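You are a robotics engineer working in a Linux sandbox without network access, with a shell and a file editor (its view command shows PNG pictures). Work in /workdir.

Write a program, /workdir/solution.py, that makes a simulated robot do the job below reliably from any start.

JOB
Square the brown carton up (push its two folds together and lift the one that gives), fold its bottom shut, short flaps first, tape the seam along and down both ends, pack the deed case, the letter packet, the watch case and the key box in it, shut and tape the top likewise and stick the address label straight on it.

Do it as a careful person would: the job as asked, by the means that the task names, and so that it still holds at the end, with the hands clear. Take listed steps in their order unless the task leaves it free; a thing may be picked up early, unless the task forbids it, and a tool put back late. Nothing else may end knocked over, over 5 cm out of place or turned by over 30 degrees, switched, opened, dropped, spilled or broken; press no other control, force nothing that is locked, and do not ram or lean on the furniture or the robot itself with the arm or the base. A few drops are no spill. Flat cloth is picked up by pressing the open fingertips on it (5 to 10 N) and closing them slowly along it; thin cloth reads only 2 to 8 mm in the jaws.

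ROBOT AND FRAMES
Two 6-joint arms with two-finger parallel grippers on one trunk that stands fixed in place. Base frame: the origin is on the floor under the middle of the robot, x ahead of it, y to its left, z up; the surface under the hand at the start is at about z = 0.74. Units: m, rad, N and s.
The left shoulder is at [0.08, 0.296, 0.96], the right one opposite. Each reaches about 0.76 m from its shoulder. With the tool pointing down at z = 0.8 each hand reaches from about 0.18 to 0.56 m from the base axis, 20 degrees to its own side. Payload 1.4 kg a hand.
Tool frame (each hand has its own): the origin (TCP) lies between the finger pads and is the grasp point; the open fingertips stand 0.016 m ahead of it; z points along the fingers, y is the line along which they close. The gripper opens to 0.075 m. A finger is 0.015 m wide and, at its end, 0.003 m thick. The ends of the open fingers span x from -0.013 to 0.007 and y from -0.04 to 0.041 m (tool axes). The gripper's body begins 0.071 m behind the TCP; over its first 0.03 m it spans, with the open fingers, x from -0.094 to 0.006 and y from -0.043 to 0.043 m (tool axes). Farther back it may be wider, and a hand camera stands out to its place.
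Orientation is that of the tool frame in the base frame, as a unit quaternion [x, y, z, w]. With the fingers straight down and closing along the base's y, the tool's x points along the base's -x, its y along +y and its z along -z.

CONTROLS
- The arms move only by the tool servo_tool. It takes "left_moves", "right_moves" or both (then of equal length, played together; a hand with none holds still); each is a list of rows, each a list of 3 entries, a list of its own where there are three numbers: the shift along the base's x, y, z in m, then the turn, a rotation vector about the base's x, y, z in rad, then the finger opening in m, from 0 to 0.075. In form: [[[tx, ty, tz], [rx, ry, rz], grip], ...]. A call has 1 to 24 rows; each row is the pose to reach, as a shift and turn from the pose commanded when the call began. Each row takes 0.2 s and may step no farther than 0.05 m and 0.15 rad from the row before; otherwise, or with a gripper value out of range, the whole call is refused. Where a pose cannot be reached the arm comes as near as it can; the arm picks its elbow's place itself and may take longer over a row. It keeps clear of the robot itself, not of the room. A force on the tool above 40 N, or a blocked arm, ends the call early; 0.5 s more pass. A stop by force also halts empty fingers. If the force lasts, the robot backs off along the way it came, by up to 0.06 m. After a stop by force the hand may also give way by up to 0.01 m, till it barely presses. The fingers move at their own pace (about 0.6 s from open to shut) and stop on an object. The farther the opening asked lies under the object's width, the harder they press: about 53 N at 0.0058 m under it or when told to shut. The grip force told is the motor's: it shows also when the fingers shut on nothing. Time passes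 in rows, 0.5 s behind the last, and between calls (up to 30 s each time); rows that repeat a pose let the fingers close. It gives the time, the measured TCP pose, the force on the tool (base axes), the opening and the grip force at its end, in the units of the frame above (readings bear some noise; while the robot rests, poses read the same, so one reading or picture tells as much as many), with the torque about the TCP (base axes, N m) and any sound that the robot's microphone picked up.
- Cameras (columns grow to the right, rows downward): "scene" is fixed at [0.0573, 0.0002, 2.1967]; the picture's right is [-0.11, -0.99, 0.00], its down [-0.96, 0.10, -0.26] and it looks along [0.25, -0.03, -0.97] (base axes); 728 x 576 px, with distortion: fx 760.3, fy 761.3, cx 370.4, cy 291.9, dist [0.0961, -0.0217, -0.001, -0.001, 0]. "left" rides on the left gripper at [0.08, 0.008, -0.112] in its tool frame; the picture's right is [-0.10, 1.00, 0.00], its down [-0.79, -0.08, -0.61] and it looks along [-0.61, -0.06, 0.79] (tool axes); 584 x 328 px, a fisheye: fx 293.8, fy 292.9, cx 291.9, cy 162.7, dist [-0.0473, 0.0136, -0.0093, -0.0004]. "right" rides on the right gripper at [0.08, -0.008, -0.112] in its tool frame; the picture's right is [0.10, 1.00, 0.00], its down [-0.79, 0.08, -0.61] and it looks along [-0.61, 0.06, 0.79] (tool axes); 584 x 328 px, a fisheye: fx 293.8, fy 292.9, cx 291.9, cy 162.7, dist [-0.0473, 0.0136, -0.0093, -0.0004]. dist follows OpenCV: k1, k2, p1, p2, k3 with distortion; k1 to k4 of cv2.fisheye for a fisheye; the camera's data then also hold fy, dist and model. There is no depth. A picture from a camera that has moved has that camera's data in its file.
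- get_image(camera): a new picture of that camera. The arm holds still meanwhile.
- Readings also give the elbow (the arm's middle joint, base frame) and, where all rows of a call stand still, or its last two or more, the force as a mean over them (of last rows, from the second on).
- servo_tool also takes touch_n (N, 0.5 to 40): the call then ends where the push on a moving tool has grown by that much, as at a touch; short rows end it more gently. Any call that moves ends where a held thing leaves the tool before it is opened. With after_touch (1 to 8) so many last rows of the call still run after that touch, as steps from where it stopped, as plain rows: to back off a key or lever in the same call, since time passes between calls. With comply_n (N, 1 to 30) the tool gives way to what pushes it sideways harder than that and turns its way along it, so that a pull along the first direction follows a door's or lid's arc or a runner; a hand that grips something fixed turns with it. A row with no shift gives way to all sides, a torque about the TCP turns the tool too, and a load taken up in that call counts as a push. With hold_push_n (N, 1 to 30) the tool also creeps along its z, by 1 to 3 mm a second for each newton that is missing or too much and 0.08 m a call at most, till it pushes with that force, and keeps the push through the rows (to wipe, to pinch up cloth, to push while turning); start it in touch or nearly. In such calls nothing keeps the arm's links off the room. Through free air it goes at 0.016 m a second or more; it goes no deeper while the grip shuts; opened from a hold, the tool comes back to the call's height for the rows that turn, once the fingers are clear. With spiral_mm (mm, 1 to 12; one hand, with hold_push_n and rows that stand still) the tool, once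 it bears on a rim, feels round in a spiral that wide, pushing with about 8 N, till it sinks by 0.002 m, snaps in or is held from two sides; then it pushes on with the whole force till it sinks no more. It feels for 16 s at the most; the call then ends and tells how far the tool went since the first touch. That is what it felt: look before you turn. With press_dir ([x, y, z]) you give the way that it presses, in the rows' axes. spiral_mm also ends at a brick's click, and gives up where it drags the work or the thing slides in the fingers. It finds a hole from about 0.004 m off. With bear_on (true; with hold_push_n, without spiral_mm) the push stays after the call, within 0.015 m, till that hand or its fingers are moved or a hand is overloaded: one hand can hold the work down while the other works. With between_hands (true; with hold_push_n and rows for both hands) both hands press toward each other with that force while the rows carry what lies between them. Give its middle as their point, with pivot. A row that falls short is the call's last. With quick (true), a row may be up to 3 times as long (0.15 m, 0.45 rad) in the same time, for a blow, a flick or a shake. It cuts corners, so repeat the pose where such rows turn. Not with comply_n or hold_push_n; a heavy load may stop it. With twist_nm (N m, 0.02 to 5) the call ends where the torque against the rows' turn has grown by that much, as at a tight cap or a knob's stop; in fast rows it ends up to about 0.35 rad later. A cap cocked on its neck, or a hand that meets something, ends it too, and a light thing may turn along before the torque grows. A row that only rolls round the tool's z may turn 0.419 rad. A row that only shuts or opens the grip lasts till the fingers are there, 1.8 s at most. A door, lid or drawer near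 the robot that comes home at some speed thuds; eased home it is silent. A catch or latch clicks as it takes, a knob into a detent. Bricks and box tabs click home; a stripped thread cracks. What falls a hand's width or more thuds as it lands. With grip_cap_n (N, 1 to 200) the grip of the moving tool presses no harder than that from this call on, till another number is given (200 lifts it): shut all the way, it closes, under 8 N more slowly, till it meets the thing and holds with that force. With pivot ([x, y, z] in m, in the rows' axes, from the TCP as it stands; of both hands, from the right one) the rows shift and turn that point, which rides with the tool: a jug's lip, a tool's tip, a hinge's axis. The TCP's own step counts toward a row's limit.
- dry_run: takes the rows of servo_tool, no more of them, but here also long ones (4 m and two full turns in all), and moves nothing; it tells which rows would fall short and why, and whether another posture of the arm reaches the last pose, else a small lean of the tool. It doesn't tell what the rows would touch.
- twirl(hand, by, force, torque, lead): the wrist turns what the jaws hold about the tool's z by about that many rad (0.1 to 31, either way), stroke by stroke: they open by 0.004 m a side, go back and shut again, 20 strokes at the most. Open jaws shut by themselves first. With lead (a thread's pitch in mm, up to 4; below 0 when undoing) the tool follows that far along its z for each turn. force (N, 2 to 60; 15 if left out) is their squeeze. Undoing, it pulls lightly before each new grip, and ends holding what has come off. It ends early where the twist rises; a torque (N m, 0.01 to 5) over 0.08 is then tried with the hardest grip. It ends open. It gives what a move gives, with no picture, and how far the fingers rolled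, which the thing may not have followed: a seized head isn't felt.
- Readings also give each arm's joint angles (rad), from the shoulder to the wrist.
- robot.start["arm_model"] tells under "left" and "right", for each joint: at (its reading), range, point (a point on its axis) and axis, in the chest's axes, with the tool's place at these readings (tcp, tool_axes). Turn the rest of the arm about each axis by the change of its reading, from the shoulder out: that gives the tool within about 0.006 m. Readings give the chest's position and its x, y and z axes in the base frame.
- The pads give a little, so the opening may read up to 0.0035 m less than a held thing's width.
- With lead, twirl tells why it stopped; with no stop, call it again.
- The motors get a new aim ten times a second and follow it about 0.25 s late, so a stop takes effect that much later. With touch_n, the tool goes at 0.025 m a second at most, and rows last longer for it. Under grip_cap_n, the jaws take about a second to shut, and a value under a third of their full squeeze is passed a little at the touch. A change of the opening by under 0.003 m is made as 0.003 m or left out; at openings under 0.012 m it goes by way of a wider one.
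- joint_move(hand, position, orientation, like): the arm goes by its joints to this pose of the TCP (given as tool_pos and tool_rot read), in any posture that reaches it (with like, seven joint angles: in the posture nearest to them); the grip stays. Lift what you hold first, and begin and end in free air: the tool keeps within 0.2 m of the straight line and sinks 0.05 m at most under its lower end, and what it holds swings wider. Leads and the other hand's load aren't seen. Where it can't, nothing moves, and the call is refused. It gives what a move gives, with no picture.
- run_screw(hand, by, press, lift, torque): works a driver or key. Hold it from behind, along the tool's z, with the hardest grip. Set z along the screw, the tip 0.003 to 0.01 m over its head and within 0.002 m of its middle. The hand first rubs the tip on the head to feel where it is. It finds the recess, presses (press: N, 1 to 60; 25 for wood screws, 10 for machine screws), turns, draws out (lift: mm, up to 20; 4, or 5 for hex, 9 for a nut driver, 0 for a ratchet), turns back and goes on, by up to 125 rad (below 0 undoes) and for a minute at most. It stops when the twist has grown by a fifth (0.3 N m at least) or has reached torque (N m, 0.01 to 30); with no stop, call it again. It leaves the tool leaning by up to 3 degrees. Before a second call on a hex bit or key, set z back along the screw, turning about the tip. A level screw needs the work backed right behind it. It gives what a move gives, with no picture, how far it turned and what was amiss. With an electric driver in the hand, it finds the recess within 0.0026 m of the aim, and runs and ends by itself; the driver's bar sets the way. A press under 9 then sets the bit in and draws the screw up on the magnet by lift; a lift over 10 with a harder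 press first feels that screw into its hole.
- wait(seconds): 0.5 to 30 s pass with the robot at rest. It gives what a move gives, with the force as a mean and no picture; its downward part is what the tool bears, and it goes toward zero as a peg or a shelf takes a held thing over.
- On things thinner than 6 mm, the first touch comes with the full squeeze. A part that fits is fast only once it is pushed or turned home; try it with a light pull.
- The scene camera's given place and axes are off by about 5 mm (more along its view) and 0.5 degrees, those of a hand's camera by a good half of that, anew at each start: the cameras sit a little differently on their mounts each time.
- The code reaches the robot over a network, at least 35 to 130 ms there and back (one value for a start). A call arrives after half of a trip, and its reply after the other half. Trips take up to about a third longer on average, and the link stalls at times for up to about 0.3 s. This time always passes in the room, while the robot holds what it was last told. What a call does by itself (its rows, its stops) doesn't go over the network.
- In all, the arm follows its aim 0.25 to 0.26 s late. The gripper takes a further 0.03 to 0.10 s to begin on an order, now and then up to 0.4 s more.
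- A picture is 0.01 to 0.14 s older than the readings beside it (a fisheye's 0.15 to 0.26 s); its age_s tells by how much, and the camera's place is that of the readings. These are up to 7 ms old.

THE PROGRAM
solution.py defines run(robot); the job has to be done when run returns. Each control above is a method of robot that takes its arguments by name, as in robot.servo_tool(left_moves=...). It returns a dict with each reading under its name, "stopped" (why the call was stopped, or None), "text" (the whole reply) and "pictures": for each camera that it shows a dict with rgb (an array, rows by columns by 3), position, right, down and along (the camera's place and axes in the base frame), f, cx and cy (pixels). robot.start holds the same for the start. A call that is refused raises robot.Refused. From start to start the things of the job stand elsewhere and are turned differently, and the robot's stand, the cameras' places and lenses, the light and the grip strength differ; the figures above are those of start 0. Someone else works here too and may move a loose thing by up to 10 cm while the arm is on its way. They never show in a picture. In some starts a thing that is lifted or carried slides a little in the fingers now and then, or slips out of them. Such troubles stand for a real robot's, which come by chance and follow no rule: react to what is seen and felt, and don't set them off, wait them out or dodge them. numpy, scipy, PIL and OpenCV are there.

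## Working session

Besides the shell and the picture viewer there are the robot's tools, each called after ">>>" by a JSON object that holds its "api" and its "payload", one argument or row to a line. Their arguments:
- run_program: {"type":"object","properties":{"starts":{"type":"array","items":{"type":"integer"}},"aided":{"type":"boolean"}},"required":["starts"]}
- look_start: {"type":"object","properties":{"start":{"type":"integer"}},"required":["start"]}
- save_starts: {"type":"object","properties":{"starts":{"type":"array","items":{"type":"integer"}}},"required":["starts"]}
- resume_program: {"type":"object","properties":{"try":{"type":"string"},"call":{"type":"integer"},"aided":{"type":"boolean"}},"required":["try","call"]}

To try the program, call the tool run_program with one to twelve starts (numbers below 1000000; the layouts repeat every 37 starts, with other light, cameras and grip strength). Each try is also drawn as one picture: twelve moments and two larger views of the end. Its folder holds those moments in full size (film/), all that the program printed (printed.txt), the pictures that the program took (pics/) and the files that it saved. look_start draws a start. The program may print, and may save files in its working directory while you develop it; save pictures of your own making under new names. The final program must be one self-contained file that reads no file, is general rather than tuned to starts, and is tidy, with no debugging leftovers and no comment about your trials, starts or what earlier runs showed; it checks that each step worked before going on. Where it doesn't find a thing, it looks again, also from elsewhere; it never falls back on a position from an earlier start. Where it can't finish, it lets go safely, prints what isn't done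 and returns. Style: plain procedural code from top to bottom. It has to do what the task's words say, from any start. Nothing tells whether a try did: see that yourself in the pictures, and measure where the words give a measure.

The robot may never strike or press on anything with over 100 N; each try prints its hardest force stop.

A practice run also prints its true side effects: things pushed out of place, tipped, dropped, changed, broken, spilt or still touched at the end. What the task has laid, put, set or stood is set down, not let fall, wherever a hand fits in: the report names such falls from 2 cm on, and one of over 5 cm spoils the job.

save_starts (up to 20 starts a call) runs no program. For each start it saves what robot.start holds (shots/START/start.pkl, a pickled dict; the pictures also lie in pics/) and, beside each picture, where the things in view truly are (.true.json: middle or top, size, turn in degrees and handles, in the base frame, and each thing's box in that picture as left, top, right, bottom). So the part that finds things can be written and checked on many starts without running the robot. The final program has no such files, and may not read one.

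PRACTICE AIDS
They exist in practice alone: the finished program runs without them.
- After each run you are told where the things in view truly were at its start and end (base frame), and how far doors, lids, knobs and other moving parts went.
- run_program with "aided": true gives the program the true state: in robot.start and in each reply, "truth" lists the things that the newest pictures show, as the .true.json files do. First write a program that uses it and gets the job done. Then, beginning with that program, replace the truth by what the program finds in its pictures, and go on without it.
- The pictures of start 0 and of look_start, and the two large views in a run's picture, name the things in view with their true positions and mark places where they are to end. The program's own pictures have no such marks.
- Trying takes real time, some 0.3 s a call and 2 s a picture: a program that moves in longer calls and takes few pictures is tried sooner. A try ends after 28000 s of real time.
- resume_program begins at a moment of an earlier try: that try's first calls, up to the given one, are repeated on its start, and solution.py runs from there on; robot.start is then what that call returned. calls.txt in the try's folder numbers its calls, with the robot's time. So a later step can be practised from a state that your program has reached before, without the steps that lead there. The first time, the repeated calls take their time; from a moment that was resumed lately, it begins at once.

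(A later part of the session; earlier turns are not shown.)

```bash
cd /workdir; cat dev/src/d_things.py
```

```text
# ---------------------------------------------------------------- the things on the table

def both_ends(points):
    return np.array([(s * x, y, z) for s in (-1, 1) for x, y, z in points])


# The flat carton about its front wall's middle: x along the tube, y toward the left fold.
# Its flaps differ in length, so each side also has a finer shape of its own.
FLAT = both_ends([(0.13, 0.118, 0.0003), (0.13, 0.118, 0.0069), (0.13, -0.04, 0.0127), (0.13, -0.277, 0.0127),
                  (0.13, -0.277, 0.0061), (0.13, -0.12, 0.0003)])
FLAT_LEFT = both_ends([(0.1306, 0.1184, 0.0003), (0.1306, 0.1184, 0.0033), (0.1264, 0.1184, 0.0069),
                       (0.1306, -0.3, 0.0003), (0.1306, -0.3, 0.0033), (0.1264, -0.3, 0.0222)])
FLAT_RIGHT = both_ends([(0.1306, -0.2772, 0.0127), (0.1306, -0.2772, 0.0095), (0.1264, -0.2772, 0.0061),
                        (0.1306, 0.2, 0.0127), (0.1306, 0.2, 0.0095), (0.1264, 0.2, -0.0114)])
GOODS = {"deed case": ((0.16, 0.036, 0.036), "wine"), "letter packet": ((0.112, 0.054, 0.024), "pink"),
         "watch case": ((0.075, 0.052, 0.032), "blue"), "key box": ((0.07, 0.045, 0.026), "green")}
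FEEDER = np.array([0.12, 0.118, 0.075])


def standing(size):
    return box_corners(np.array(size) / 2) + [0, 0, size[2] / 2]


LABEL = np.array([0.114, 0.076])
ROLL = np.array([(0.033 + 0.055 * np.cos(a), 0.007 + 0.055 * np.sin(a), z) for a in np.arange(20) * np.pi / 10 for z in (0.008, 0.057)])
HANDLE = standing([0.128, 0.022, 0.03]) + [-0.088, -0.017, 0.014]


def note(name, spot, *bodies):
    """Remembers where a thing stands, and the boxes round its bodies that the arms keep off."""
    boxes = [(placed((body.max(0) + body.min(0)) / 2, spot), yawed(spot[2]), np.ptp(body, axis=0) / 2) for body in bodies]
    THINGS[name] = {"spot": np.array(spot, float), "boxes": boxes}


def rectangle_round(points):
    """Middle, direction of the long side, length and width of the least rectangle round points."""
    (x, y), (a, b), degrees = cv2.minAreaRect((points[:, :2] * 1000).astype(np.float32))
    return np.array([x / 1000, y / 1000, wrap(np.radians(degrees + (a < b) * 90), np.pi)]), max(a, b) / 1000, min(a, b) / 1000


def flat_outline(view):
    patches = blobs(view, grown(mask_of(view, "card"), -1), TABLE + 0.01, join=4)
    if not patches or patches[0][0] < 0.01:
        return None, np.zeros((0, 3))
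    return patches[0][1], outline(view, grown(patches[0][2], 1), level=0.2)


def find_flat_carton(view):
    points, rays = flat_outline(view)
    if len(rays) < 80:
        return False
    (x, y, turn), _, _ = rectangle_round(points)
    turn = wrap(turn + np.pi / 2, np.pi)
    starts = [[*(yawed(t) @ [0, 0.08, 0] + [x, y, 0])[:2], t] for t in (turn, 0.0)]
    spot, share = fit_on_table([(view, rays)], [FLAT], starts)
    if share > 0.45:
        note("carton", spot, FLAT)
    return share > 0.45


def tube(height, angle=np.pi / 2):
    """The corners of the upright carton whose end walls stand at an angle to its long walls."""
    return standing([0.166, 0.246, height]) @ [[np.sin(angle), -np.cos(angle), 0], Y, Z]


def near(view, rays, point, radius):
    """Which rays pass within a radius of a point."""
    place, axes = camera_pose(view)
    way = (point - place) @ axes
    return (np.linalg.norm(np.cross(rays, way), axis=-1) < radius) & (rays @ way > 0)


def find_carton(body, cameras=("scene",), views=(), angles=()):
    """Fits the squared carton to new pictures and notes it. With angles, body is a function of the
    walls' angle, and the one that fits is returned."""
    spot, shape = THINGS["carton"]["spot"], body if angles else lambda angle: body
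    middle = placed(shape(np.pi / 2).mean(0), spot)
    outlines, starts = [], [spot]
    for view in [*views, *map(look, cameras)]:
        card = grown(grown(mask_of(view, "card"), -2), 2) & near(view, view["rays"], middle, 0.29)
        rays = outline(view, card, level=0.2)
        if len(rays) > 30:
            outlines.append((view, rays))
            if view["camera"] == "scene":
                starts.append(spot + (np.median(on_level(view, view["rays"][card], middle[2]), axis=0) - middle))
    if not outlines:
        return None
    poses = [camera_pose(view) for view, _ in outlines]
    fits = [fit_outlines(outlines, lambda n: [(pose, placed(shape(n[3]), n)) for pose in poses], [*start, angle],
                         [0.02, 0.02, 0.2, 0.2]) for start in starts for angle in angles or [np.pi / 2]]
    shares = [(abs(np.concatenate(fit[1])) < 2).mean() for fit in fits]
    numbers, _, doubt = fits[np.round(shares, 1).argmax()]
    STATE["fit"] = max(shares), doubt, [len(rays) for _, rays in outlines]
    if max(shares) < 0.5 or (doubt[:3] > [0.003, 0.003, 0.03]).any():
        return None
    note("carton", numbers[:3], shape(numbers[3]))
    return numbers[3]


def locate_carton(body, angles=(), free=HANDS):
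    """Finds the squared carton; if need be with the free hands out of the way, or through their cameras."""
    found = find_carton(body, angles=angles)
    if found is None:
        park(free)
        found = find_carton(body, angles=angles)
    if found is None:
        middle = placed(0.08 * Z, THINGS["carton"]["spot"])
        views = [look_from(hand, [(x, 0.3 * SIDE[hand], 1.1) for x in (0.3, 0.25, 0.35)], middle) for hand in free]
        found = find_carton(body, views=[view for view in views if view], angles=angles)
    if found is None:
        raise Trouble("the carton is not to be seen as it should stand")
    return found


def top_of(height):
    """The middle and the axes of the upright carton at a height."""
    spot = THINGS["carton"]["spot"]
    return placed(height * Z, spot), yawed(wrap(spot[2], np.pi))


def good_outline(view, name):
    """The outline of one of the goods in a view, with a first guess at its spot; None if it does not show."""
    size, colour = GOODS[name]
    own = mask_of(view, colour)
    for _, points, patch in blobs(view, own & grown(grown(own, -1), 3), TABLE + size[2], join=3 if view["camera"] == "scene" else 6):
        spot, length, width = rectangle_round(points)
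        if 0.55 * size[0] < length < size[0] + 0.05 and 0.6 * size[1] < width < size[1] + 0.05:
            if colour == "pink":
                patch = ~grown(mask_of(view, "table"), 2) & near(view, view["rays"], points.mean(0), 0.065)
            return (view, outline(view, grown(patch, 1), level=0.1 if colour == "pink" else 0.14)), spot
    return None


def find_good(name, views):
    found = [seen for seen in (good_outline(view, name) for view in views) if seen and len(seen[0][1]) > 30]
    if not found:
        return False
    body = standing(GOODS[name][0])
    starts = [spot + [0, 0, turn] for _, spot in found[:1] for turn in (0, 0.8, 1.57, -0.8)]
    spot, share = fit_on_table([seen for seen, _ in found], [body] * len(found), starts, (0.02, 0.02, 0.6))
    STATE["fit"] = share
    if share > 0.6:
        note(name, spot, body)
    return share > 0.6


def note_gun(spot):
    note("gun", spot, ROLL, HANDLE, standing([0.07, 0.05, 0.06]) + [0.12, -0.037, 0])


def gun_outlines(view):
    """The outlines of the tape gun's roll and handle in a view, with a first guess at its spot."""
    red, tape = mask_of(view, "red"), mask_of(view, "tape")
    patches = blobs(view, grown(red, -1), TABLE + 0.055, join=1)
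    ringed = [tape[grown(patch, 7) & ~grown(patch, 4)].mean() > 0.4 for _, _, patch in patches]
    for (_, hub, _), (_, grip, patch) in itertools.product(*([p for p, r in zip(patches, ringed) if r == kind] for kind in (True, False))):
        hub, grip = hub.mean(0), grip.mean(0)
        if 0.08 < np.linalg.norm(hub - grip) < 0.17:
            turn = np.arctan2(hub[1] - grip[1], hub[0] - grip[0]) - 0.195
            spot = np.r_[(hub - yawed(turn) @ ROLL.mean(0))[:2], turn]
            roll = grown(tape, -1) & near(view, view["rays"], placed(ROLL.mean(0), spot), 0.07)
            return [(view, outline(view, grown(mask, 1), level=0.3)) for mask in (roll, patch)], spot
    return None


def find_gun(views):
    found = [seen for seen in map(gun_outlines, views) if seen and min(len(rays) for _, rays in seen[0]) > 15]
    if not found:
        return False
    spot, share = fit_on_table([one for both, _ in found for one in both], [ROLL, HANDLE] * len(found), [found[0][1]], (0.02, 0.02, 0.2))
    STATE["fit"] = share
    if share > 0.5:
        note_gun(spot)
    return share > 0.5


def label_outline(view):
    pale = (view["colour"][..., 2] > 0.15) & (view["colour"][..., 0] > 0.1) & (abs(view["colour"][..., 1]) < 0.17)
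    dark = mask_of(view, "dark")
    for _, points, patch in blobs(view, pale & grown(grown(pale, -1), 2), TABLE + FEEDER[2], join=2):
        spot, length, width = rectangle_round(points)
        whole = cv2.fillConvexPoly(np.zeros(patch.shape, np.uint8), cv2.convexHull(cv2.findNonZero(patch.astype(np.uint8))), 1) > 0
        if abs(length - 0.114) < 0.02 and abs(width - 0.076) < 0.015 and dark[grown(whole, 5) & ~grown(whole, 2)].mean() > 0.25:
            light = np.where(grown(whole, -1), 9, np.exp(view["colour"][..., 2]))
            level = (np.percentile(np.exp(view["colour"][patch, 2]), 75) + np.where(grown(dark, 3), np.median(light[dark]), 1)) / 2
            return (view, outline(view, whole, ~whole, level, np.minimum(light, 2 * level))), spot
    return None


def find_label(views):
    found = [seen for seen in map(label_outline, views) if seen]
    if not found:
        return False
    body = standing([*LABEL, 0.0002]) + FEEDER * Z
    spot, share = fit_on_table([seen for seen, _ in found], [body] * len(found), [found[0][1]], (0.02, 0.02, 0.2))
    STATE["fit"] = share
    if share > 0.6:
        note("feeder", spot, standing(FEEDER) + 0.026 * X, body)
    return share > 0.6


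def find_table_edge(view):
    ground = on_level(view, view["rays"][grown(mask_of(view, "table"), -2)], TABLE)
    ground = ground[(abs(ground[:, 1]) < 0.6) & (abs(ground[:, 0] - 0.5) < 0.4)]
    STATE["table edge"] = np.percentile(ground[:, 0], 0.3)


def calibrate():
    """Learns the errors of the joints' readings and of the cameras' mounts from views of the flat carton."""
    views = []
    for hand in HANDS:
        s = SIDE[hand]
        for eye, twist in (((0.3, 0.3, 1.05), 0), ((0.45, 0.25, 1.0), 1.2), ((0.5, 0.08, 1.0), 1.5), ((0.36, 0.02, 1.0), 0),
                           ((0.24, 0.05, 0.98), -1.3), ((0.3, 0.2, 1.12), -1.3), ((0.22, 0.25, 0.98), 0)):
            middle = placed(np.array([0, -0.08, 0]), THINGS["carton"]["spot"])
            eye = np.array(eye) * [1, s, 1]
            views.append(look_from(hand, [eye, eye + 0.04 * Z, eye + [-0.04, 0.04 * s, 0.04]], middle, twist=twist * s))
        park([hand])
    views.append(look("scene"))
    outlines = [(view, flat_outline(view)[1]) for view in views if view]
    outlines = [(view, rays) for view, rays in outlines if len(rays) > 50]
    bodies = [FLAT] * len(outlines)
    parts = {"scene": slice(3, 9), "left": slice(9, 24), "right": slice(24, 39)}
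    arm_spread = [0.011, 0.009, 0.009, 0.02, 0.03, 0.011] + [0.002] * 3 + [0.003] * 3 + [0.004] * 3
    spread = [0.05, 0.05, 0.1] + [0.005] * 3 + [0.007] * 3 + arm_spread * 2
    start = np.r_[THINGS["carton"]["spot"], np.zeros(36)]

    def model(numbers):
        return [(camera_pose(view, numbers[parts[view["camera"]]]), placed(body, numbers))
                for (view, _), body in zip(outlines, bodies)]

    numbers = fit_outlines(outlines, model, start, spread)[0]
    sides = []
    for view, rays in outlines:
        place, axes = camera_pose(view, numbers[parts[view["camera"]]])
        ways = rays @ axes.T
        ground = place + ways * (TABLE + 0.006 - place[2]) / np.minimum(ways[:, 2:], -1e-3)
        x, y, _ = ((ground - placed(np.zeros(3), numbers)) @ yawed(numbers[2])).T
        sides += [((view, rays[side & (abs(x) > 0.06)]), body) for side, body in ((y > -0.03, FLAT_LEFT), (y < -0.13, FLAT_RIGHT))]
    outlines, bodies = zip(*[side for side in sides if len(side[0][1]) > 5])
    numbers, misses, _ = fit_outlines(outlines, model, start, spread)
    good = [view["camera"] for (view, _), miss in zip(outlines, misses) if (abs(miss) < 1.5).mean() > 0.7]
    if min(good.count(hand) for hand in HANDS) < 9:
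        return False
    STATE["scene mount"] = numbers[parts["scene"]]
    for hand in HANDS:
        ARM[hand].update(zip(("offset", "shift", "mount"), np.split(numbers[parts[hand]], [6, 9])))
        ARM[hand]["aim"] = true_pose(hand)
    note("carton", numbers[:3], FLAT)
    return True
```

```bash
cd /workdir; cat dev/src/e_carton.py dev/src/f_flaps.py dev/src/g_tape.py dev/src/h_goods.py; cat dev/dv.py
```

```text
# ---------------------------------------------------------------- squaring and turning the carton

HALF = np.array([0.051, 0.123, 0.083])
EDGE = np.array([0.007, 0.0, 0.016])
SPREAD = 0.06


def carton_panels(angle=np.pi / 2, bottom=(0, 0, 0, 0), top=(0, 0, 0, 0)):
    """Boxes (middle, axes, half sizes) of the left, right, front and back walls, and of their bottom and top flaps.
    The carton's axes: x from its bottom to its top, y to the left, z from its front wall to its back wall."""
    rise = np.array([0, -np.cos(angle), np.sin(angle)])
    out = np.cross(rise, X)
    sides = [(0.12 * Y, out, 0.08, 0.047), (-0.12 * Y, -out, 0.08, 0.047), (-0.08 * rise, -Z, 0.12, 0.051), (0.08 * rise, Z, 0.12, 0.051)]
    panels = [(at + 0.0016 * normal, axes_from(normal, X), np.array([height, width, 0.0016])) for at, normal, width, height in sides]
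    for end, folds in ((-1, bottom), (1, top)):
        for (at, normal, width, height), fold in zip(sides, folds):
            along = end * X * np.cos(fold) - normal * np.sin(fold)
            face = normal * np.cos(fold) + end * X * np.sin(fold)
            panels.append((at + end * height * X + 0.0016 * face + 0.04 * along, axes_from(face, along),
                           np.array([0.04, width - 0.002, 0.0016])))
    return panels


def carried(boxes, middle, axes):
    return [(middle + axes @ at, axes @ turn, half) for at, turn, half in boxes]


def edge_pose(point, axes, push=(0, 0, 0)):
    """The tool pose that has the fingertips' edge on the camera's side at a point."""
    return point - axes @ EDGE, axes, np.asarray(push, float)


def inward(hand, lean, swing=0.0):
    """Tool axes that lean away from the carton's end, camera over it, and are swung about its length."""
    s = SIDE[hand]
    return rot([0, swing, 0]) @ rot([-s * lean, 0, 0]) @ axes_from(-Z, -s * Y)


def on_carton(hand, middle, axes, point, lean, swing, push):
    return edge_pose(middle + axes @ point, axes @ inward(hand, lean, swing), axes @ push)


def folds_held(spot, force, angle=0.035, lean=0.7, gap=0.0, above=0.0, opening=0.0):
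    """Both hands' fingers in the folds, when the end walls have risen by an angle.
    Where the right jaws are open, it is their inner finger that lies in the fold."""
    middle, axes = placed(np.zeros(3), spot), yawed(spot[2])
    wall = np.array([0, -np.cos(angle), np.sin(angle)])
    points = {"left": [0, 0.12 + gap, 0.0025 + above],
              "right": 0.161 * wall + [0, -0.118 - gap, 0.0025 + above] - opening / 2 * rot([lean, 0, 0]) @ Y}
    pushes = {"left": [0, -force * np.cos(angle) - np.sin(angle), 0 if above else -1.5],
              "right": -force * wall + Y * np.sin(angle)}
    return {hand: tip_pose(middle + axes @ points[hand], axes @ rot([-SIDE[hand] * lean, 0, 0]) @ DOWN, axes @ pushes[hand])
            for hand in HANDS}


def clamped(middle, axes, grip, force, gap=0.0, lean=1.0):
    """Both hands' open fingers on the end walls; grip is (x, z, swing) in the carton's axes."""
    return {hand: on_carton(hand, middle, axes, [grip[0], s * (HALF[1] + gap), grip[1]], lean, grip[2], [0, -s * force, 0])
            for hand, s in SIDE.items()}


def together(poses):
    return {hand: [both[hand] for both in poses] for hand in poses[0]}


def raise_walls(spot):
    """Pushes the flat carton's folds together and lifts the right one till the end walls stand upright."""
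    play(together([folds_held(spot, force) for force in np.linspace(2, 16, 6)]
                  + [folds_held(spot, 16, angle) for angle in np.linspace(0.035, 0.2, 5)]))
    play(together([folds_held(spot, np.interp(angle, [0.2, 0.6], [14, 6]), angle) for angle in np.linspace(0.2, 0.75, 7)]))
    play(together([folds_held(spot, 6, 0.75, opening=w) for w in np.linspace(0, SPREAD, 5)[1:]]), {"right": SPREAD})
    play(together([folds_held(spot, 6, angle, opening=SPREAD) for angle in np.linspace(0.75, np.pi / 2, 10)]))


def fingertip_way(hand, frames, half, stance):
    """A hand's poses as it comes to a wall, bears on it through some frames (middle, axes) and leaves it."""
    s, (lean, tilt, roll) = SIDE[hand], stance
    tool = rot([0, -tilt, 0]) @ rot([-s * lean, 0, 0]) @ DOWN @ yawed(-s * roll)

    def at(frame, force, gap=0.0, above=0.0):
        out = s * frame[1][:, 1]
        return tip_pose(frame[0] + out * (half + 0.003 + gap) + above * Z, frame[1] @ tool, -force * out)

    first, last = frames[0], frames[-1]
    return ([at(first, 0, 0.03, 0.04), at(first, 0, 0.015), at(first, 0), at(first, 3)] + [at(frame, 7) for frame in frames]
            + [at(last, 0), at(last, 0, 0.015), at(last, 0, 0.03, 0.04)])


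def fingertip_ways(frames, half):
    """The roomiest ways for both hands' shut fingers to take the carton by two opposite walls through some frames."""
    stances = list(itertools.product((0.55, 0.8), (0.1, 0.5, 0.85, 1.2), (-0.5, 0.1))) + [(0.8, t, 0.8) for t in (0.1, 0.5, 0.85, 1.2)]
    ways = {hand: [fingertip_way(hand, frames, half, stance) for stance in stances] for hand in HANDS}
    rooms = {hand: [room(hand, way[::2] + way[-1:], 0) for way in ways[hand]] for hand in HANDS}
    return {hand: ways[hand][np.argmax(rooms[hand])] for hand in HANDS}, min(map(max, rooms.values()))


def carry_carton(frames, half, end, body):
    ways, _ = fingertip_ways(frames, half)
    set_opening(HANDS, 0)
    travel({hand: ways[hand][0] for hand in HANDS})
    move(ways, 0.01, 0.07)
    note("carton", end, body)
    locate_carton(body)


def tipping(start, end, heights, toward):
    """Frames for a quarter turn of the carton away from the robot. Its middle has these heights before and after,
    and it is held so far toward the robot that its own weight turns it too."""
    def at(share, above):
        spot, angle = start + (end - start) * share, share * np.pi / 2
        up = heights[0] * np.cos(angle) + (heights[1] + toward) * np.sin(angle) + above
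        return placed(np.array([-toward * np.cos(angle), 0, up]), spot), yawed(spot[2]) @ rot([0, 0.85 * angle, 0])

    return [at(0, 0)] + [at(share, 0.025) for share in np.linspace(0, 1, 7)] + [at(1, 0)]


def turning(start, end, height):
    """Frames for sliding the upright carton from one spot to another, and half its size between the hands."""
    quarters = round((start[2] + end[2]) / np.pi)
    return ([(placed(height * Z, spot), yawed(spot[2] - quarters * np.pi / 2)) for spot in np.linspace(start, end, 7)],
            HALF[1 + quarters % 2])


def turn_to(goal, height):
    """Slides and turns the shut carton to a spot, stroke by stroke."""
    for _ in range(7):
        start = THINGS["carton"]["spot"]
        rest = goal[2] - start[2]
        if abs(rest) < 0.1 and np.linalg.norm(goal[:2] - start[:2]) < 0.02:
            return
        way = np.sign(rest)
        end = np.r_[goal[:2], start[2] + way * min(abs(rest), 1.1 - wrap(way * start[2] + 0.25, np.pi / 2))]
        carry_carton(*turning(start, end, height - 0.035), end, tube(height))
    raise Trouble("the carton did not turn")


# ---------------------------------------------------------------- folding the flaps
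# A rim is (middle, axes) of the carton's upper opening: x across it, away from the robot, y along it, z up.
# A flap is named by the direction in which its wall faces.

CARD = 0.0032


def on_flap(hand, rim, side, fold=0.0, lean=0.0, tilt=0.3, opening=CARD, force=0.0, reach=0.05, aside=0.015):
    """The outer finger's tip on the outer face of a flap that is folded in by an angle. The tool leans
    outward across the hinge, and is tilted along it toward its camera's side."""
    camera = -X if side[1] else SIDE[hand] * Y
    along, face = Z * np.cos(fold) - side * np.sin(fold), side * np.cos(fold) + Z * np.sin(fold)
    point = side * [0.08, 0.12, 0] - 0.004 * abs(side[1]) * Z + aside * camera + reach * along + CARD * face
    leaning = rot(lean * np.cross(Z, side))
    axes = leaning @ axes_from(-Z * np.cos(tilt) - camera * np.sin(tilt), camera)
    return tip_pose(rim[0] + rim[1] @ (point - leaning @ side * opening / 2), rim[1] @ axes, rim[1] @ face * -force)


def astride_short_flaps(rim, angle, **options):
    """Both hands astride the short flaps, when the end walls stand at an angle to the long walls."""
    axes = rim[1] @ yawed(angle - np.pi / 2)
    return {hand: on_flap(hand, (rim[0] + 0.12 * s * (rim[1] - axes)[:, 1], axes), s * Y, **options)
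            for hand, s in SIDE.items()}


# ---------------------------------------------------------------- the tape gun
# Its axes as it lies on the table: x from the handle to the nose, z up; the origin is under its middle.

ROLLER = np.array([0.142, -0.049, 0.034])
GUN_BALLS = np.array([(x, -0.017, 0.029, 0.019) for x in (-0.14, -0.11, -0.08)]
                     + [(0.033 + 0.03 * np.cos(a), 0.007 + 0.03 * np.sin(a), 0.031, 0.03) for a in np.arange(6) * 1.047]
                     + [(0.095, -0.03, 0.031, 0.028), (0.128, -0.036, 0.031, 0.028)])


def gun_grip(flipped, slant, along):
    """The tool's pose on the handle, in the gun's axes."""
    return np.array([along, -0.017, 0.029]), rot([0, -slant, 0]) @ yawed(np.pi * flipped) @ DOWN


def on_gun(place, axes, grip, push=(0, 0, 0)):
    return place + axes @ grip[0], axes @ grip[1], np.asarray(push, float)


def at_gun(spot, grip, above=0.0):
    return on_gun(placed(above * Z, spot), yawed(spot[2]), grip)


def carry_gun(grip, share=1.0):
    """Tells the right arm what it holds."""
    def seen(points):
        return (points - grip[0]) @ grip[1]

    ARM["right"].update({"weight": [(seen(np.array([0.022, 0.004, 0.032])), -4.5 * share * Z)], "point": seen(ROLLER),
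                         "held balls": np.column_stack([seen(GUN_BALLS[:, :3]), GUN_BALLS[:, 3]])})


def carry_nothing(hand):
    ARM[hand].update({"weight": [], "point": TIP, "held balls": np.zeros((0, 4))})


def rolling(rim, grip, along, above, lean, push=(0, 0, 0), across=0.0):
    """The tool pose that has the roller's middle at a place over the seam, the handle leaning to the left."""
    axes = rim[1] @ rot([-lean, 0, 0]) @ np.column_stack([-Z, -Y, -X])
    return on_gun(rim[0] + rim[1] @ [across, along, above] - axes @ ROLLER, axes, grip, rim[1] @ push)


def astride_seam(top, along, push, above=0.0):
    """The left fingertips on either side of the seam."""
    return tip_pose(top[0] + top[1] @ [0, along, above + 0.002], top[1] @ axes_from(-Z * 0.54 - Y * 0.84, Y), top[1] @ push)


def strip_poses(top, grip):
    """The gun's poses for a strip: up the right end wall, over the edge, to the seam's middle and to its end."""
    places = [(-0.165, -0.045, 0, 0 * Y), (-0.135, -0.052, 0, 0 * Y), (-0.135, -0.052, 0, 3 * Y), (-0.135, -0.052, 0, 5.5 * Y),
              (-0.135, -0.012, 0, 5.5 * Y), (-0.135, -0.006, 0, 2.5 * Y), (-0.137, 0.004, 0, 0 * Y), (-0.135, 0.024, 0.1, 0 * Z),
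              (-0.115, 0.024, 0.1, 0 * Z), (-0.115, 0.012, 0.1, -2 * Z), (-0.115, 0.012, 0.1, -8 * Z),
              (0.03, 0.012, 0.1, -8 * Z), (0.118, 0.012, 0.1, -8 * Z), (0.112, 0.03, 0.1, 0 * Z), (0.0, 0.06, 0, 0 * Z)]
    return [rolling(top, grip, *place) for place in places]


def lay_strip(top, grip):
    """Lays a strip up the right end wall and along the seam, the left hand holding the flaps down till the tape does."""
    poses = strip_poses(top, grip)
    travel({"right": poses[0]})
    move({"right": poses[1:12], "left": [astride_seam(top, 0.1, -18 * Z - pose[2] @ top[1] * Y) for pose in poses[1:12]]}, 0.006)
    move({"left": [astride_seam(top, 0.1, 0 * Z, 0.015), astride_seam(top, 0.15, 0 * Z, 0.04)]}, 0.015)
    park(["left"])
    move({"right": poses[12:13]}, 0.006)
    move({"right": poses[13:]}, 0.015)


# ---------------------------------------------------------------- handling the goods

def on_good(name, spot, grip, above=0.0, roll=0.0):
    """The tool's pose on one of the goods; grip is (turned about, tilt along it, shift along it)."""
    axes = yawed(spot[2] + grip[0])
    point = placed((GOODS[name][0][2] - 0.017 + above) * Z, spot) + axes @ X * grip[2]
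    return tip_pose(point, axes @ rot([roll, 0, 0]) @ rot([0, -grip[1], 0]) @ DOWN)


def carry_good(hand, name, grip):
    """Tells the arm what it holds."""
    size = GOODS[name][0]
    pose = on_good(name, np.zeros(3), grip)
    points = np.array([(x * (size[0] - size[2]), y * (size[1] - size[2]), TABLE + size[2] / 2)
                       for x in (-0.5, 0, 0.5) for y in (-0.5, 0.5)])
    ARM[hand]["held balls"] = np.column_stack([(points - pose[0]) @ pose[1], np.full(6, size[2] / 2)])


def open_carton_boxes(spot):
    """The walls of the open carton, each with its upright flap."""
    return [(placed(side * [0.0816, 0.1216, 0] + 0.092 * Z, spot), yawed(spot[2]) @ axes_from(side, Z), np.array([0.092, width, 0.0016]))
            for side, width in ((X, 0.12), (-X, 0.12), (Y, 0.08), (-Y, 0.08))]


def packing_poses(hand, name, carton, grip, across, floor):
    """From over the open carton down to a good's place in it."""
    s, turn = SIDE[hand], wrap(carton[2], np.pi)

    def at(x, above, lean):
        place = placed(np.array([x, -s * (0.15 * grip[1] - 0.003 - grip[2]), 0]), [*carton[:2], turn])
        return on_good(name, [*place[:2], turn - s * np.pi / 2 - grip[0]], grip, above, s * lean)

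    lean = 0.12 * np.sign(across)
    return [at(0, 0.205, 0.3), at(across / 3, 0.13, 0.1), at(across, floor + 0.04, lean), at(across, floor + 0.003, lean)]
"""dev harness: builds the program from src/, adds logging, checkpoints and truth"""
import glob,os,pickle,sys,types,copy
import numpy as np
np.set_printoptions(precision=3,suppress=True,linewidth=170)
def source(): return ''.join(open(f).read() for f in sorted(glob.glob('/workdir/dev/src/*.py')))
J=types.ModuleType('job'); open('/tmp/job.py','w').write(source()); exec(compile(source(),'/tmp/job.py','exec'),J.__dict__)
STOPLEN=[110]; TR={}; LOG=[]; VIEWS=[]
def fake(): return type(J.STATE['robot'].robot).__name__=='Fake'
class Spy:
    def __init__(s,r): s.robot=r; s.start=r.start; s.Refused=r.Refused
    def servo_tool(s,**k):
        r=s.robot.servo_tool(**k)
        if r['stopped']: print('   STOP t%.0f'%r['time_s'],r['stopped'][:STOPLEN[0]])
        for l in r['text'].split('\n'):
            if 'heard: rip' in l: print('rip',end=' '); continue
            if 'stops so far' not in l and not l.startswith(('time_s','left_','right_','chest','left joints','right joints','stopped')): print('   NOTE t%.0f'%r['time_s'],l[:170])
        return r
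    def wait(s,**k): return s.robot.wait(**k)
    def joint_move(s,**k): return s.robot.joint_move(**k)
    def get_image(s,camera):
        r=s.robot.get_image(camera=camera)
        for t in r.get('truth') or []: TR[t['name']]=t
        s.last=r; return r
_play=J.play
def play(paths,jaws=(),**k):
    worst={}
    for h,P in paths.items():
        o=J.other_hand(h)
        for i,p in enumerate(P):
            op=paths[o][min(i,len(paths[o])-1)] if o in paths else J.ARM[o]['aim']
            names=['table','plate']+[n for n,t in J.THINGS.items() for b in t['boxes']]+['arm','ik']
            g=np.r_[J.gaps(h,p,J.arm_balls(o,op,J.ARM[o]['opening'])),min(J.reach_margin(h,p),.01)]; g[0]+=.006; g[-2]+=.005
            for n,d in zip(names,g):
                if n not in QUIET and d<worst.get((h[0],n),(-.001,))[0]: worst[h[0],n]=(round(float(d),3),i,len(P))
    if worst: print('   WARN',worst,where())
    if not fake() and any(n=='plate' and v[0]<-.012 or n=='ik' and v[0]<-.1 for (h,n),v in worst.items()): raise RuntimeError('plate or ik')
    ok=_play(paths,jaws,**k)
    if ok and not fake():
        for h in paths:
            q=J.joints_for(h,J.ARM[h]['sent'])
            if q is not None: LOG.append((h,q,J.read_joints(h),J.motor_torques(h)))
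    return ok
QUIET={'carton'}
J.play=play
_look=J.look
def look(c):
    v=_look(c); VIEWS.append(v); v['rgb']=J.STATE['robot'].last['pictures'][c]['rgb']; v['lens']={k:x for k,x in J.STATE['robot'].last['pictures'][c].items() if k!='rgb'}
    v['truth']=J.STATE['robot'].last.get('truth'); v['arm']=copy.deepcopy(J.ARM); v['t']=J.STATE['reply']['time_s']; return v
J.look=look
def start(robot,name=None):
    spy=Spy(robot)
    if 'left_tool_pos' not in spy.start: spy.start=robot.wait(seconds=.5)
    J.begin(spy)
    if name:
        a,b,c,t=pickle.load(open('/workdir/dev/ck/%s.pkl'%name,'rb')); J.STATE.update(a); J.ARM.update(b); J.THINGS.update(c); TR.update(t)
        if fake(): robot.cmd={h:J.ARM[h]['sent'] for h in J.HANDS}; J.STATE['reply']=robot.out()
def state(): return {k:v for k,v in J.STATE.items() if k not in('robot','reply') and k[0]!='rays'}
def mark(name):
    if fake(): return
    J.pause()
    pickle.dump((state(),J.ARM,J.THINGS,TR),open('/workdir/dev/ck/%s.pkl'%name,'wb'))
    open('/workdir/dev/ck/%s.txt'%name,'w').write('%s %.1f'%(os.getcwd(),J.STATE['reply']['time_s']))
def finish():
    if fake(): return
    pickle.dump(([{k:x for k,x in v.items() if k not in('rays','colour')} for v in VIEWS],LOG,state(),J.ARM,J.THINGS),open('views.pkl','wb'))
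def st(h,tag=''):
    if fake(): return
    p,R=J.true_pose(h); a=J.ARM[h]['aim']; r=J.STATE['reply']
    print(tag,h[0],'t%.0f'%r['time_s'],p,'err',((p-a[0])*1000).round(1),np.degrees(J.rotvec(R@a[1].T)).round(1),'F',r[h+'_force'],'w',r[h+'_gripper_width'])
def carton(tag='',cam='scene'):
    J.look(cam); out=[]
    for t in J.STATE['robot'].last.get('truth') or []:
        n=t['name']
        if n=='brown carton': out.append('C %s yaw %s tilt %s'%(t['centre'],t['yaw'],t['tilt']))
        elif n=='brown carton inside': out.append('I %s'%t['top'])
        elif n.startswith('brown carton') and 'now' in t and abs(t['now'])>=1 and 'back wall' not in n: out.append(''.join(w[:2] for w in n.split()[2:4])+' %.0f'%t['now'])
    print(tag,'' if fake() else ' | '.join(sorted(out)))
def load(run):
    """offline: views of a run, with the program's state as at its end"""
    d=sorted(glob.glob('/workdir/runs/*'),key=os.path.getmtime)[-1] if run=='last' else glob.glob('/workdir/runs/%s*'%run)[0]
    V,L,a,b,c=pickle.load(open(d+'/views.pkl','rb'))
    for k in [k for k in J.STATE if k[0]=='rays']: del J.STATE[k]
    J.STATE.update(a); J.ARM.update(b); J.THINGS.clear(); J.THINGS.update(c)
    for v in V:
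        if v['camera']!='scene': J.STATE['reply']={v['camera']+'_joint angles':np.insert(v['joints'],2,0)}
        v.update(J.view_of(v['camera'],dict(v['lens'],rgb=v['rgb'])))
    return V,L
def pixels(v,P):
    import cam
    c=dict(v['lens']); p,R=J.camera_pose(v); c['position']=p; c['right'],c['down'],c['along']=R.T; c['dist']=np.array(c['dist']); c['rgb']=v['rgb']
    return c if P is None else cam.project(c,P)
def from_truth(s):
    from layouts import truth
    T=dict(TR) if s is None else {**truth(s),**TR}
    for n,(size,_) in J.GOODS.items():
      if n in T: J.note(n,[*T[n]['centre'][:2],np.radians(T[n]['yaw'])],J.standing(size))
    t=T['address label']; a=np.radians(t['yaw']+90); J.note('feeder',[t['centre'][0]+.026*np.cos(a),t['centre'][1]+.026*np.sin(a),a],J.standing(J.FEEDER))
    if 'red tape gun' not in T: return
    t=T['red tape gun']; J.note('gun',[*t['centre'][:2],np.radians(t['yaw'])],J.standing([.11,.11,.06])+[.033,.007,0],J.standing([.13,.022,.045])+[-.088,-.017,0],J.standing([.07,.05,.06])+[.12,-.037,0])
X,Y,Z=np.eye(3); rad=np.radians; deg=np.degrees

def walls(t=''):
    J.look('scene'); r=J.STATE['reply']
    if fake(): return
    new={x['name'][13:]:x for x in J.STATE['robot'].last.get('truth') or [] if x['name'].startswith('brown carton ')}
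    a=[180-x['now'] if n=='back wall' else x['now'] for n,x in new.items() if n.endswith('wall') and 'now' in x]
    print(t,'t%.0f'%r['time_s'],r['left_force'],r['right_force'],'a',a[:1],*['%s%s'%(h[0],new[h+' wall']['centre']) for h in ('left','right','back') if h+' wall' in new][:2],
      *['%s%s %.0f'%(h[0],e[0],new['%s %s flap'%(h,e)]['now']) for e in('bottom','top') for h in('left','right','front','back') if abs(new.get('%s %s flap'%(h,e),{'now':0})['now'])>=1])
    return a[0] if a else None

def true_rim(look=True):
    if look: J.look('scene')
    l,r=(np.array(TR['brown carton %s wall'%h]['centre']) for h in J.HANDS); d=l-r
    yaw=np.arctan2(-d[0],d[1]); c=(l+r)/2+[0,0,.051]-np.array(GAUGE)
    J.note('carton',[c[0],c[1],yaw],J.standing([.17,.26,c[2]-.74+.08]))
    return c,J.yawed(yaw)
GAUGE=[.007,.004,0]

def gun_spot():
    t=TR['red tape gun']; return np.array([t['centre'][0]-GAUGE[0],t['centre'][1]-GAUGE[1],rad(t['yaw'])])
def gun(tag='',cams=('scene',)):
    for c in cams:
        J.look(c)
        if fake(): return
        for t in J.STATE['robot'].last.get('truth') or []:
            if 'tape' in t['name'] or 'gun' in t['name']: print(tag,c,{k:v for k,v in t.items() if k not in('box',)})
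def P(*a,**k): assert J.play(*a,**k)
def M(*a,**k): assert J.move(*a,**k)
R,L='right','left'

def roller(tag,rim):
    if fake(): return
    p,A=J.true_pose(R); r=(p+A@J.ARM[R]['point']-rim[0])@rim[1]; a=J.ARM[R]['aim']; w=(a[0]+a[1]@J.ARM[R]['point']-rim[0])@rim[1]; rp=J.STATE['reply']
    print(tag,'t%.0f'%rp['time_s'],'roller',(r*1000).round(0),'err',((r-w)*1000).round(1),'rot',deg(J.rotvec(A@a[1].T)).round(1),'F',rp['right_force'],rp['right_ft_torque'])

_loc=J.find_carton
def find_carton(*a,**k):
    if fake(): return np.pi/2
    r=_loc(*a,**k); T={t['name']:t for t in J.STATE['robot'].last.get('truth') or []}; i=T.get('brown carton inside'); f=J.STATE.get('fit')
    print('  carton t%.0f'%J.STATE['reply']['time_s'],r and round(deg(r)),J.THINGS['carton']['spot'],f and '%.2f'%f[0],f and f[1]*1000,'true',i and (i['top'],i['yaw']),
      *['%s%s %.0f'%(h[0],e[0],T['brown carton %s %s flap'%(h,e)]['now']) for e in('bottom','top') for h in('left','right','front','back') if abs(T.get('brown carton %s %s flap'%(h,e),{'now':0})['now'])>=1])
    return r
J.find_carton=find_carton
def pick_gun(g,s=None):
    J.carry_nothing(R); s=J.STATE['gun spot'] if s is None else s; J.ARM[R]['opening']=.06; J.THINGS.pop('gun',None)
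    J.travel({R:J.at_gun(s,g,.1)}); M({R:[J.at_gun(s,g)]},.02); J.set_opening([R],0); J.carry_gun(g); M({R:[J.at_gun(s,g,.15)]},.02); J.STATE['gun spot']=s
def drop_gun(g):
    s=J.STATE['gun spot']; J.travel({R:J.at_gun(s,g,.1)}); M({R:[J.at_gun(s,g,.01)]},.02); M({R:[J.at_gun(s,g,0)]},.004); J.carry_nothing(R); P({R:[J.ARM[R]['aim']]}); J.set_opening([R],.06); M({R:[J.at_gun(s,g,.12)]})
    J.note('gun',s,J.standing([.11,.11,.06])+[.033,.007,0],J.standing([.13,.022,.045])+[-.088,-.017,0],J.standing([.07,.05,.06])+[.12,-.037,0])

def where():
    import traceback
    return ' '.join('%s:%d'%(f.name,f.lineno) for f in traceback.extract_stack() if f.filename.endswith(('job.py','solution.py')) and f.name not in('move','play'))
```

```bash
cd /workdir; cat solution.py; echo ------; cat dev/seq_clamp.py; echo ------; cat dev/fake.py; echo -----; cat dev/ck.py; python dev/ck.py open19; cat dev/sheet.py; cat dev/layouts.py | head -30
```

```text
import sys; sys.path.insert(0,'/workdir/dev')
from dv import *
def run(robot):
    start(robot,'taped19')
    try:
        H=.1836; LY=J.standing([H,.246,.166])-[.0392,0,0]
        for heights,toward,body,end in (((.131,.083),.05,LY,[.42,.005,0]),((.083,.0526),.033,J.tube(H),[.40,.005,0])):
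            s=J.THINGS['carton']['spot'].copy(); s[2]=J.wrap(s[2],np.pi); end=np.array(end)
            fr=J.tipping(s,end,heights,toward)
            if fake():
                W,r=J.fingertip_ways(fr,.123); p=W[L][5]; b=J.arm_balls(L,p,0); print(r,p[1],((b[0]-fr[1][0])[:,1]-b[1]-.123)[:26])
            J.carry_carton(fr,.123,end,body)
        J.park(); J.locate_carton(body); mark('open19')
    except (J.Trouble,AssertionError) as e: print(e); walls('end')
    finally: finish()
------
import sys; sys.path.insert(0,'/workdir/dev')
from dv import *
def run(robot):
    start(robot)
    try:
        J.park(); v=J.look('scene'); J.find_table_edge(v); from_truth(4); J.find_flat_carton(v)
        print(J.calibrate(),J.THINGS['carton']['spot']); QUIET.add('gun')
        s0=J.THINGS['carton']['spot']; s1=np.array([.41,.07,0]); T=J.together; F=J.folds_held
        def show(t):
            J.look('scene'); r=J.STATE['reply']
            if not fake(): print(t,'t%.0f'%r['time_s'],r['left_force'],r['right_force'],TR['brown carton back wall']['centre'],TR['brown carton back wall']['now'],[TR.get('brown carton %s wall'%h,{}).get('centre') for h in J.HANDS])
        for h in J.HANDS: J.ARM[h]['opening']=0
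        J.travel(F(s0,0,lean=.1,gap=.012,above=.06)); J.move(T([F(s0,0,lean=.1,gap=.012,above=.01)]))
        J.move(T([F(s0,0,lean=.1,gap=.012),F(s0,6,lean=.1)]),step=.004)
        J.move(T([F(s1,6,lean=.1)]),step=.015); J.move(T([F(s1,0,gap=.006)]))
        J.play(T([F(s1,f) for f in np.linspace(2,16,6)]+[F(s1,16,a) for a in np.linspace(.035,.2,5)])); show('open')
        J.play(T([F(s1,np.interp(a,[.2,.6,1.57],[14,6,6]),a) for a in np.linspace(.2,np.pi/2,16)]))
        mid=J.placed(np.array([0,0,.083]),s1); A=J.yawed(s1[2]); g=(0,.025,-1.13)
        C=lambda f,gap=0,g=g:J.clamped(mid,A,g,f,gap)
        J.move({'left':[F(s1,0,1.57,gap=.02,above=.002)['left'],F(s1,0,1.57,gap=.025,above=.05)['left'],C(0,.02)['left']]}); J.set_opening(['left'],.06)
        J.move({'left':[C(0,.001)['left']]},step=.01)
        J.move({'right':[C(1.5,0,(0,.055,-1.13))['right']]},step=.015,turn=.08)
        J.ARM['right']['opening']=.06; J.move({'right':[C(1.5)['right']]},step=.008)
        J.move(T([C(1.5),C(4),C(8),C(12)]),step=.006); show('clamp'); mark('clamp%d'%(1000*J.ARM['left']['offset'][3]))
        P=lambda f,up,F=12:J.clamped(np.array([.41,.07-.05*f/1.57,.74+.131*np.sin(f)+.083*np.cos(f)+up]),J.rot([0,f,0]),g,F)
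        for a,b in ((0,.3),(.3,.8),(.8,np.pi/2)):
            J.move(T([P(f,.015) for f in np.linspace(a,b,5)]),step=.015,turn=.08); show(b)
        J.move(T([P(np.pi/2,0)]),step=.004); show('down'); mark('stood%d'%(1000*J.ARM['left']['offset'][3]))
    finally: finish()
------
"""kinematic stand-in: python fake.py START [lx,ly,lz rx,ry,rz]"""
import sys,pickle,importlib.util
sys.path.insert(0,'/workdir/dev')
from kin import *
from layouts import truth
class Fake:
    class Refused(Exception): pass
    fake=True
    def __init__(s,n,start=None):
        s.start=start or pickle.load(open(f'/workdir/shots/{n}/start.pkl','rb')); s.T=list(truth(n).values()); s.start['truth']=s.T
        s.r=dict(s.start); s.cmd={h:(np.array(s.r[h+'_tool_pos']),Rot.from_quat(s.r[h+'_tool_rot']).as_matrix()) for h in('left','right')}
    def out(s):
        r=dict(s.r); r['stopped']=None; r['text']='time_s'
        for h,(p,R) in s.cmd.items():
            r[h+'_tool_pos']=p; r[h+'_tool_rot']=Rot.from_matrix(R).as_quat(); q=ik(h,p,R)
            if q is not None: r[h+'_joint angles']=np.insert(q,2,0)
            r[h+'_mean force']=[0,0,0]
        return r
    def servo_tool(s,left_moves=None,right_moves=None,**kw):
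        for h,m in (('left',left_moves),('right',right_moves)):
            if m:
                a=np.array([[0,0,0]]+[r[0] for r in m]); assert np.linalg.norm(np.diff(a,axis=0),axis=1).max()<=(.15 if kw.get('quick') else .05)
                s.cmd[h]=(s.cmd[h][0]+m[-1][0],rv(m[-1][1])@s.cmd[h][1]); s.r[h+'_gripper_width']=m[-1][2]
        s.r['time_s']+=.2*len(left_moves or right_moves)+.6
        return s.out()
    def wait(s,seconds): s.r['time_s']+=seconds; return s.out()
    def get_image(s,camera): return {'pictures':s.start['pictures'],'truth':s.T}
if __name__=='__main__':
    f=Fake(int(sys.argv[1]))
    D=np.array([[-1,0,0],[0,1,0],[0,0,-1.]])
    for h,a in zip(('left','right'),sys.argv[2:]):
        f.cmd[h]=(np.array(eval(a),float),D)
    f.start.update(f.out())
    sp=importlib.util.spec_from_file_location('s','/workdir/solution.py'); m=importlib.util.module_from_spec(sp); sp.loader.exec_module(m); m.run(f)
    print('time',f.r['time_s'])
-----
import sys,glob,os
for n in sys.argv[1:] or [os.path.basename(f)[:-4] for f in sorted(glob.glob('/workdir/dev/ck/*.txt'),key=os.path.getmtime)[-12:]]:
    d,t=open('/workdir/dev/ck/%s.txt'%n).read().split()
    L=[l.split() for l in open(d+'/calls.txt') if 'wait' in l]
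    print(n,os.path.basename(d),min(L,key=lambda l:abs(float(l[1])-float(t))))
open19 070_start19 ['236', '434.1', 's', 'wait']
import sys,glob,os
from PIL import Image, ImageDraw
# usage: sheet.py run pattern cols scale [crop l,t,r,b] [indices]
def last(): return sorted(glob.glob('/workdir/runs/*'),key=os.path.getmtime)[-1]
a=sys.argv[1:]
run=last() if a[0]=='last' else glob.glob('/workdir/runs/%s*'%a[0])[0]
fs=[]
for pat in a[1].split(','): fs+=glob.glob(run+'/'+(pat if '/' in pat else 'pics/*'+pat)+'*.png')
fs=sorted(set(fs),key=lambda f:(int(os.path.basename(f).split('_')[0]) if os.path.basename(f)[0].isdigit() else 0,f))
fs=[f for f in fs if not os.path.basename(f).startswith('000_')]
cols=int(a[2]);sc=float(a[3])
crop=tuple(map(int,a[4].split(','))) if len(a)>4 and a[4]!='-' else None
if len(a)>5: fs=eval('fs[%s]'%a[5]) if ':' in a[5] else [fs[int(i)] for i in a[5].split(',')]
ims=[]
for f in fs:
    im=Image.open(f).convert('RGB')
    if crop and (im.size[0]>600 or 'scene' not in a[1]): im=im.crop(crop)
    im=im.resize((int(im.size[0]*sc),int(im.size[1]*sc)),Image.LANCZOS)
    ImageDraw.Draw(im).text((3,3),os.path.basename(f)[:-4],fill=(255,255,0)); ims.append(im)
w=max(i.size[0] for i in ims);h=max(i.size[1] for i in ims)
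W=Image.new('RGB',(w*min(cols,len(ims)),h*-(-len(ims)//cols)))
for i,im in enumerate(ims): W.paste(im,((i%cols)*w,(i//cols)*h))
W.save('/workdir/v/a.png'); print(run,len(ims),W.size)
from cam import *
def truth(s):
    T={}
    for c in ['scene','left','right']:
        for t in json.load(open(f'/workdir/shots/{s}/pics/000_{c}.true.json'))['things']: T[t['name']]=t
    return T
def topview(c,z=.74,res=.004,x0=.05,x1=1.0,y0=-.75,y1=.75):
    xs=np.arange(x1,x0,-res);ys=np.arange(y1,y0,-res)
    P=np.stack(list(np.meshgrid(xs,ys,indexing='ij'))+[np.full((len(xs),len(ys)),z)],-1)
    uv=project(c,P).astype(np.float32)
    return cv2.remap(c['rgb'],uv[...,0],uv[...,1],cv2.INTER_LINEAR)
if __name__=='__main__':
    ims=[]
    for s in range(37):
        c=load(f'/workdir/shots/{s}/pics/000_scene'); im=topview(c,res=.0045)
        px=lambda x,y:(int((.75-y)/.0045),int((1-x)/.0045))
        for y in(.3,-.3): cv2.circle(im,px(.06,y),3,(255,255,0),-1)
        cv2.rectangle(im,px(.45,.12),px(.29,-.12),(255,0,255),1)
        cv2.putText(im,str(s),(3,15),0,.5,(255,255,0),1); ims.append(im)
    while len(ims)%6: ims.append(ims[0]*0)
    Image.fromarray(np.vstack([np.hstack(ims[i:i+6]) for i in range(0,len(ims),6)])).save('../v/a.png')
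```

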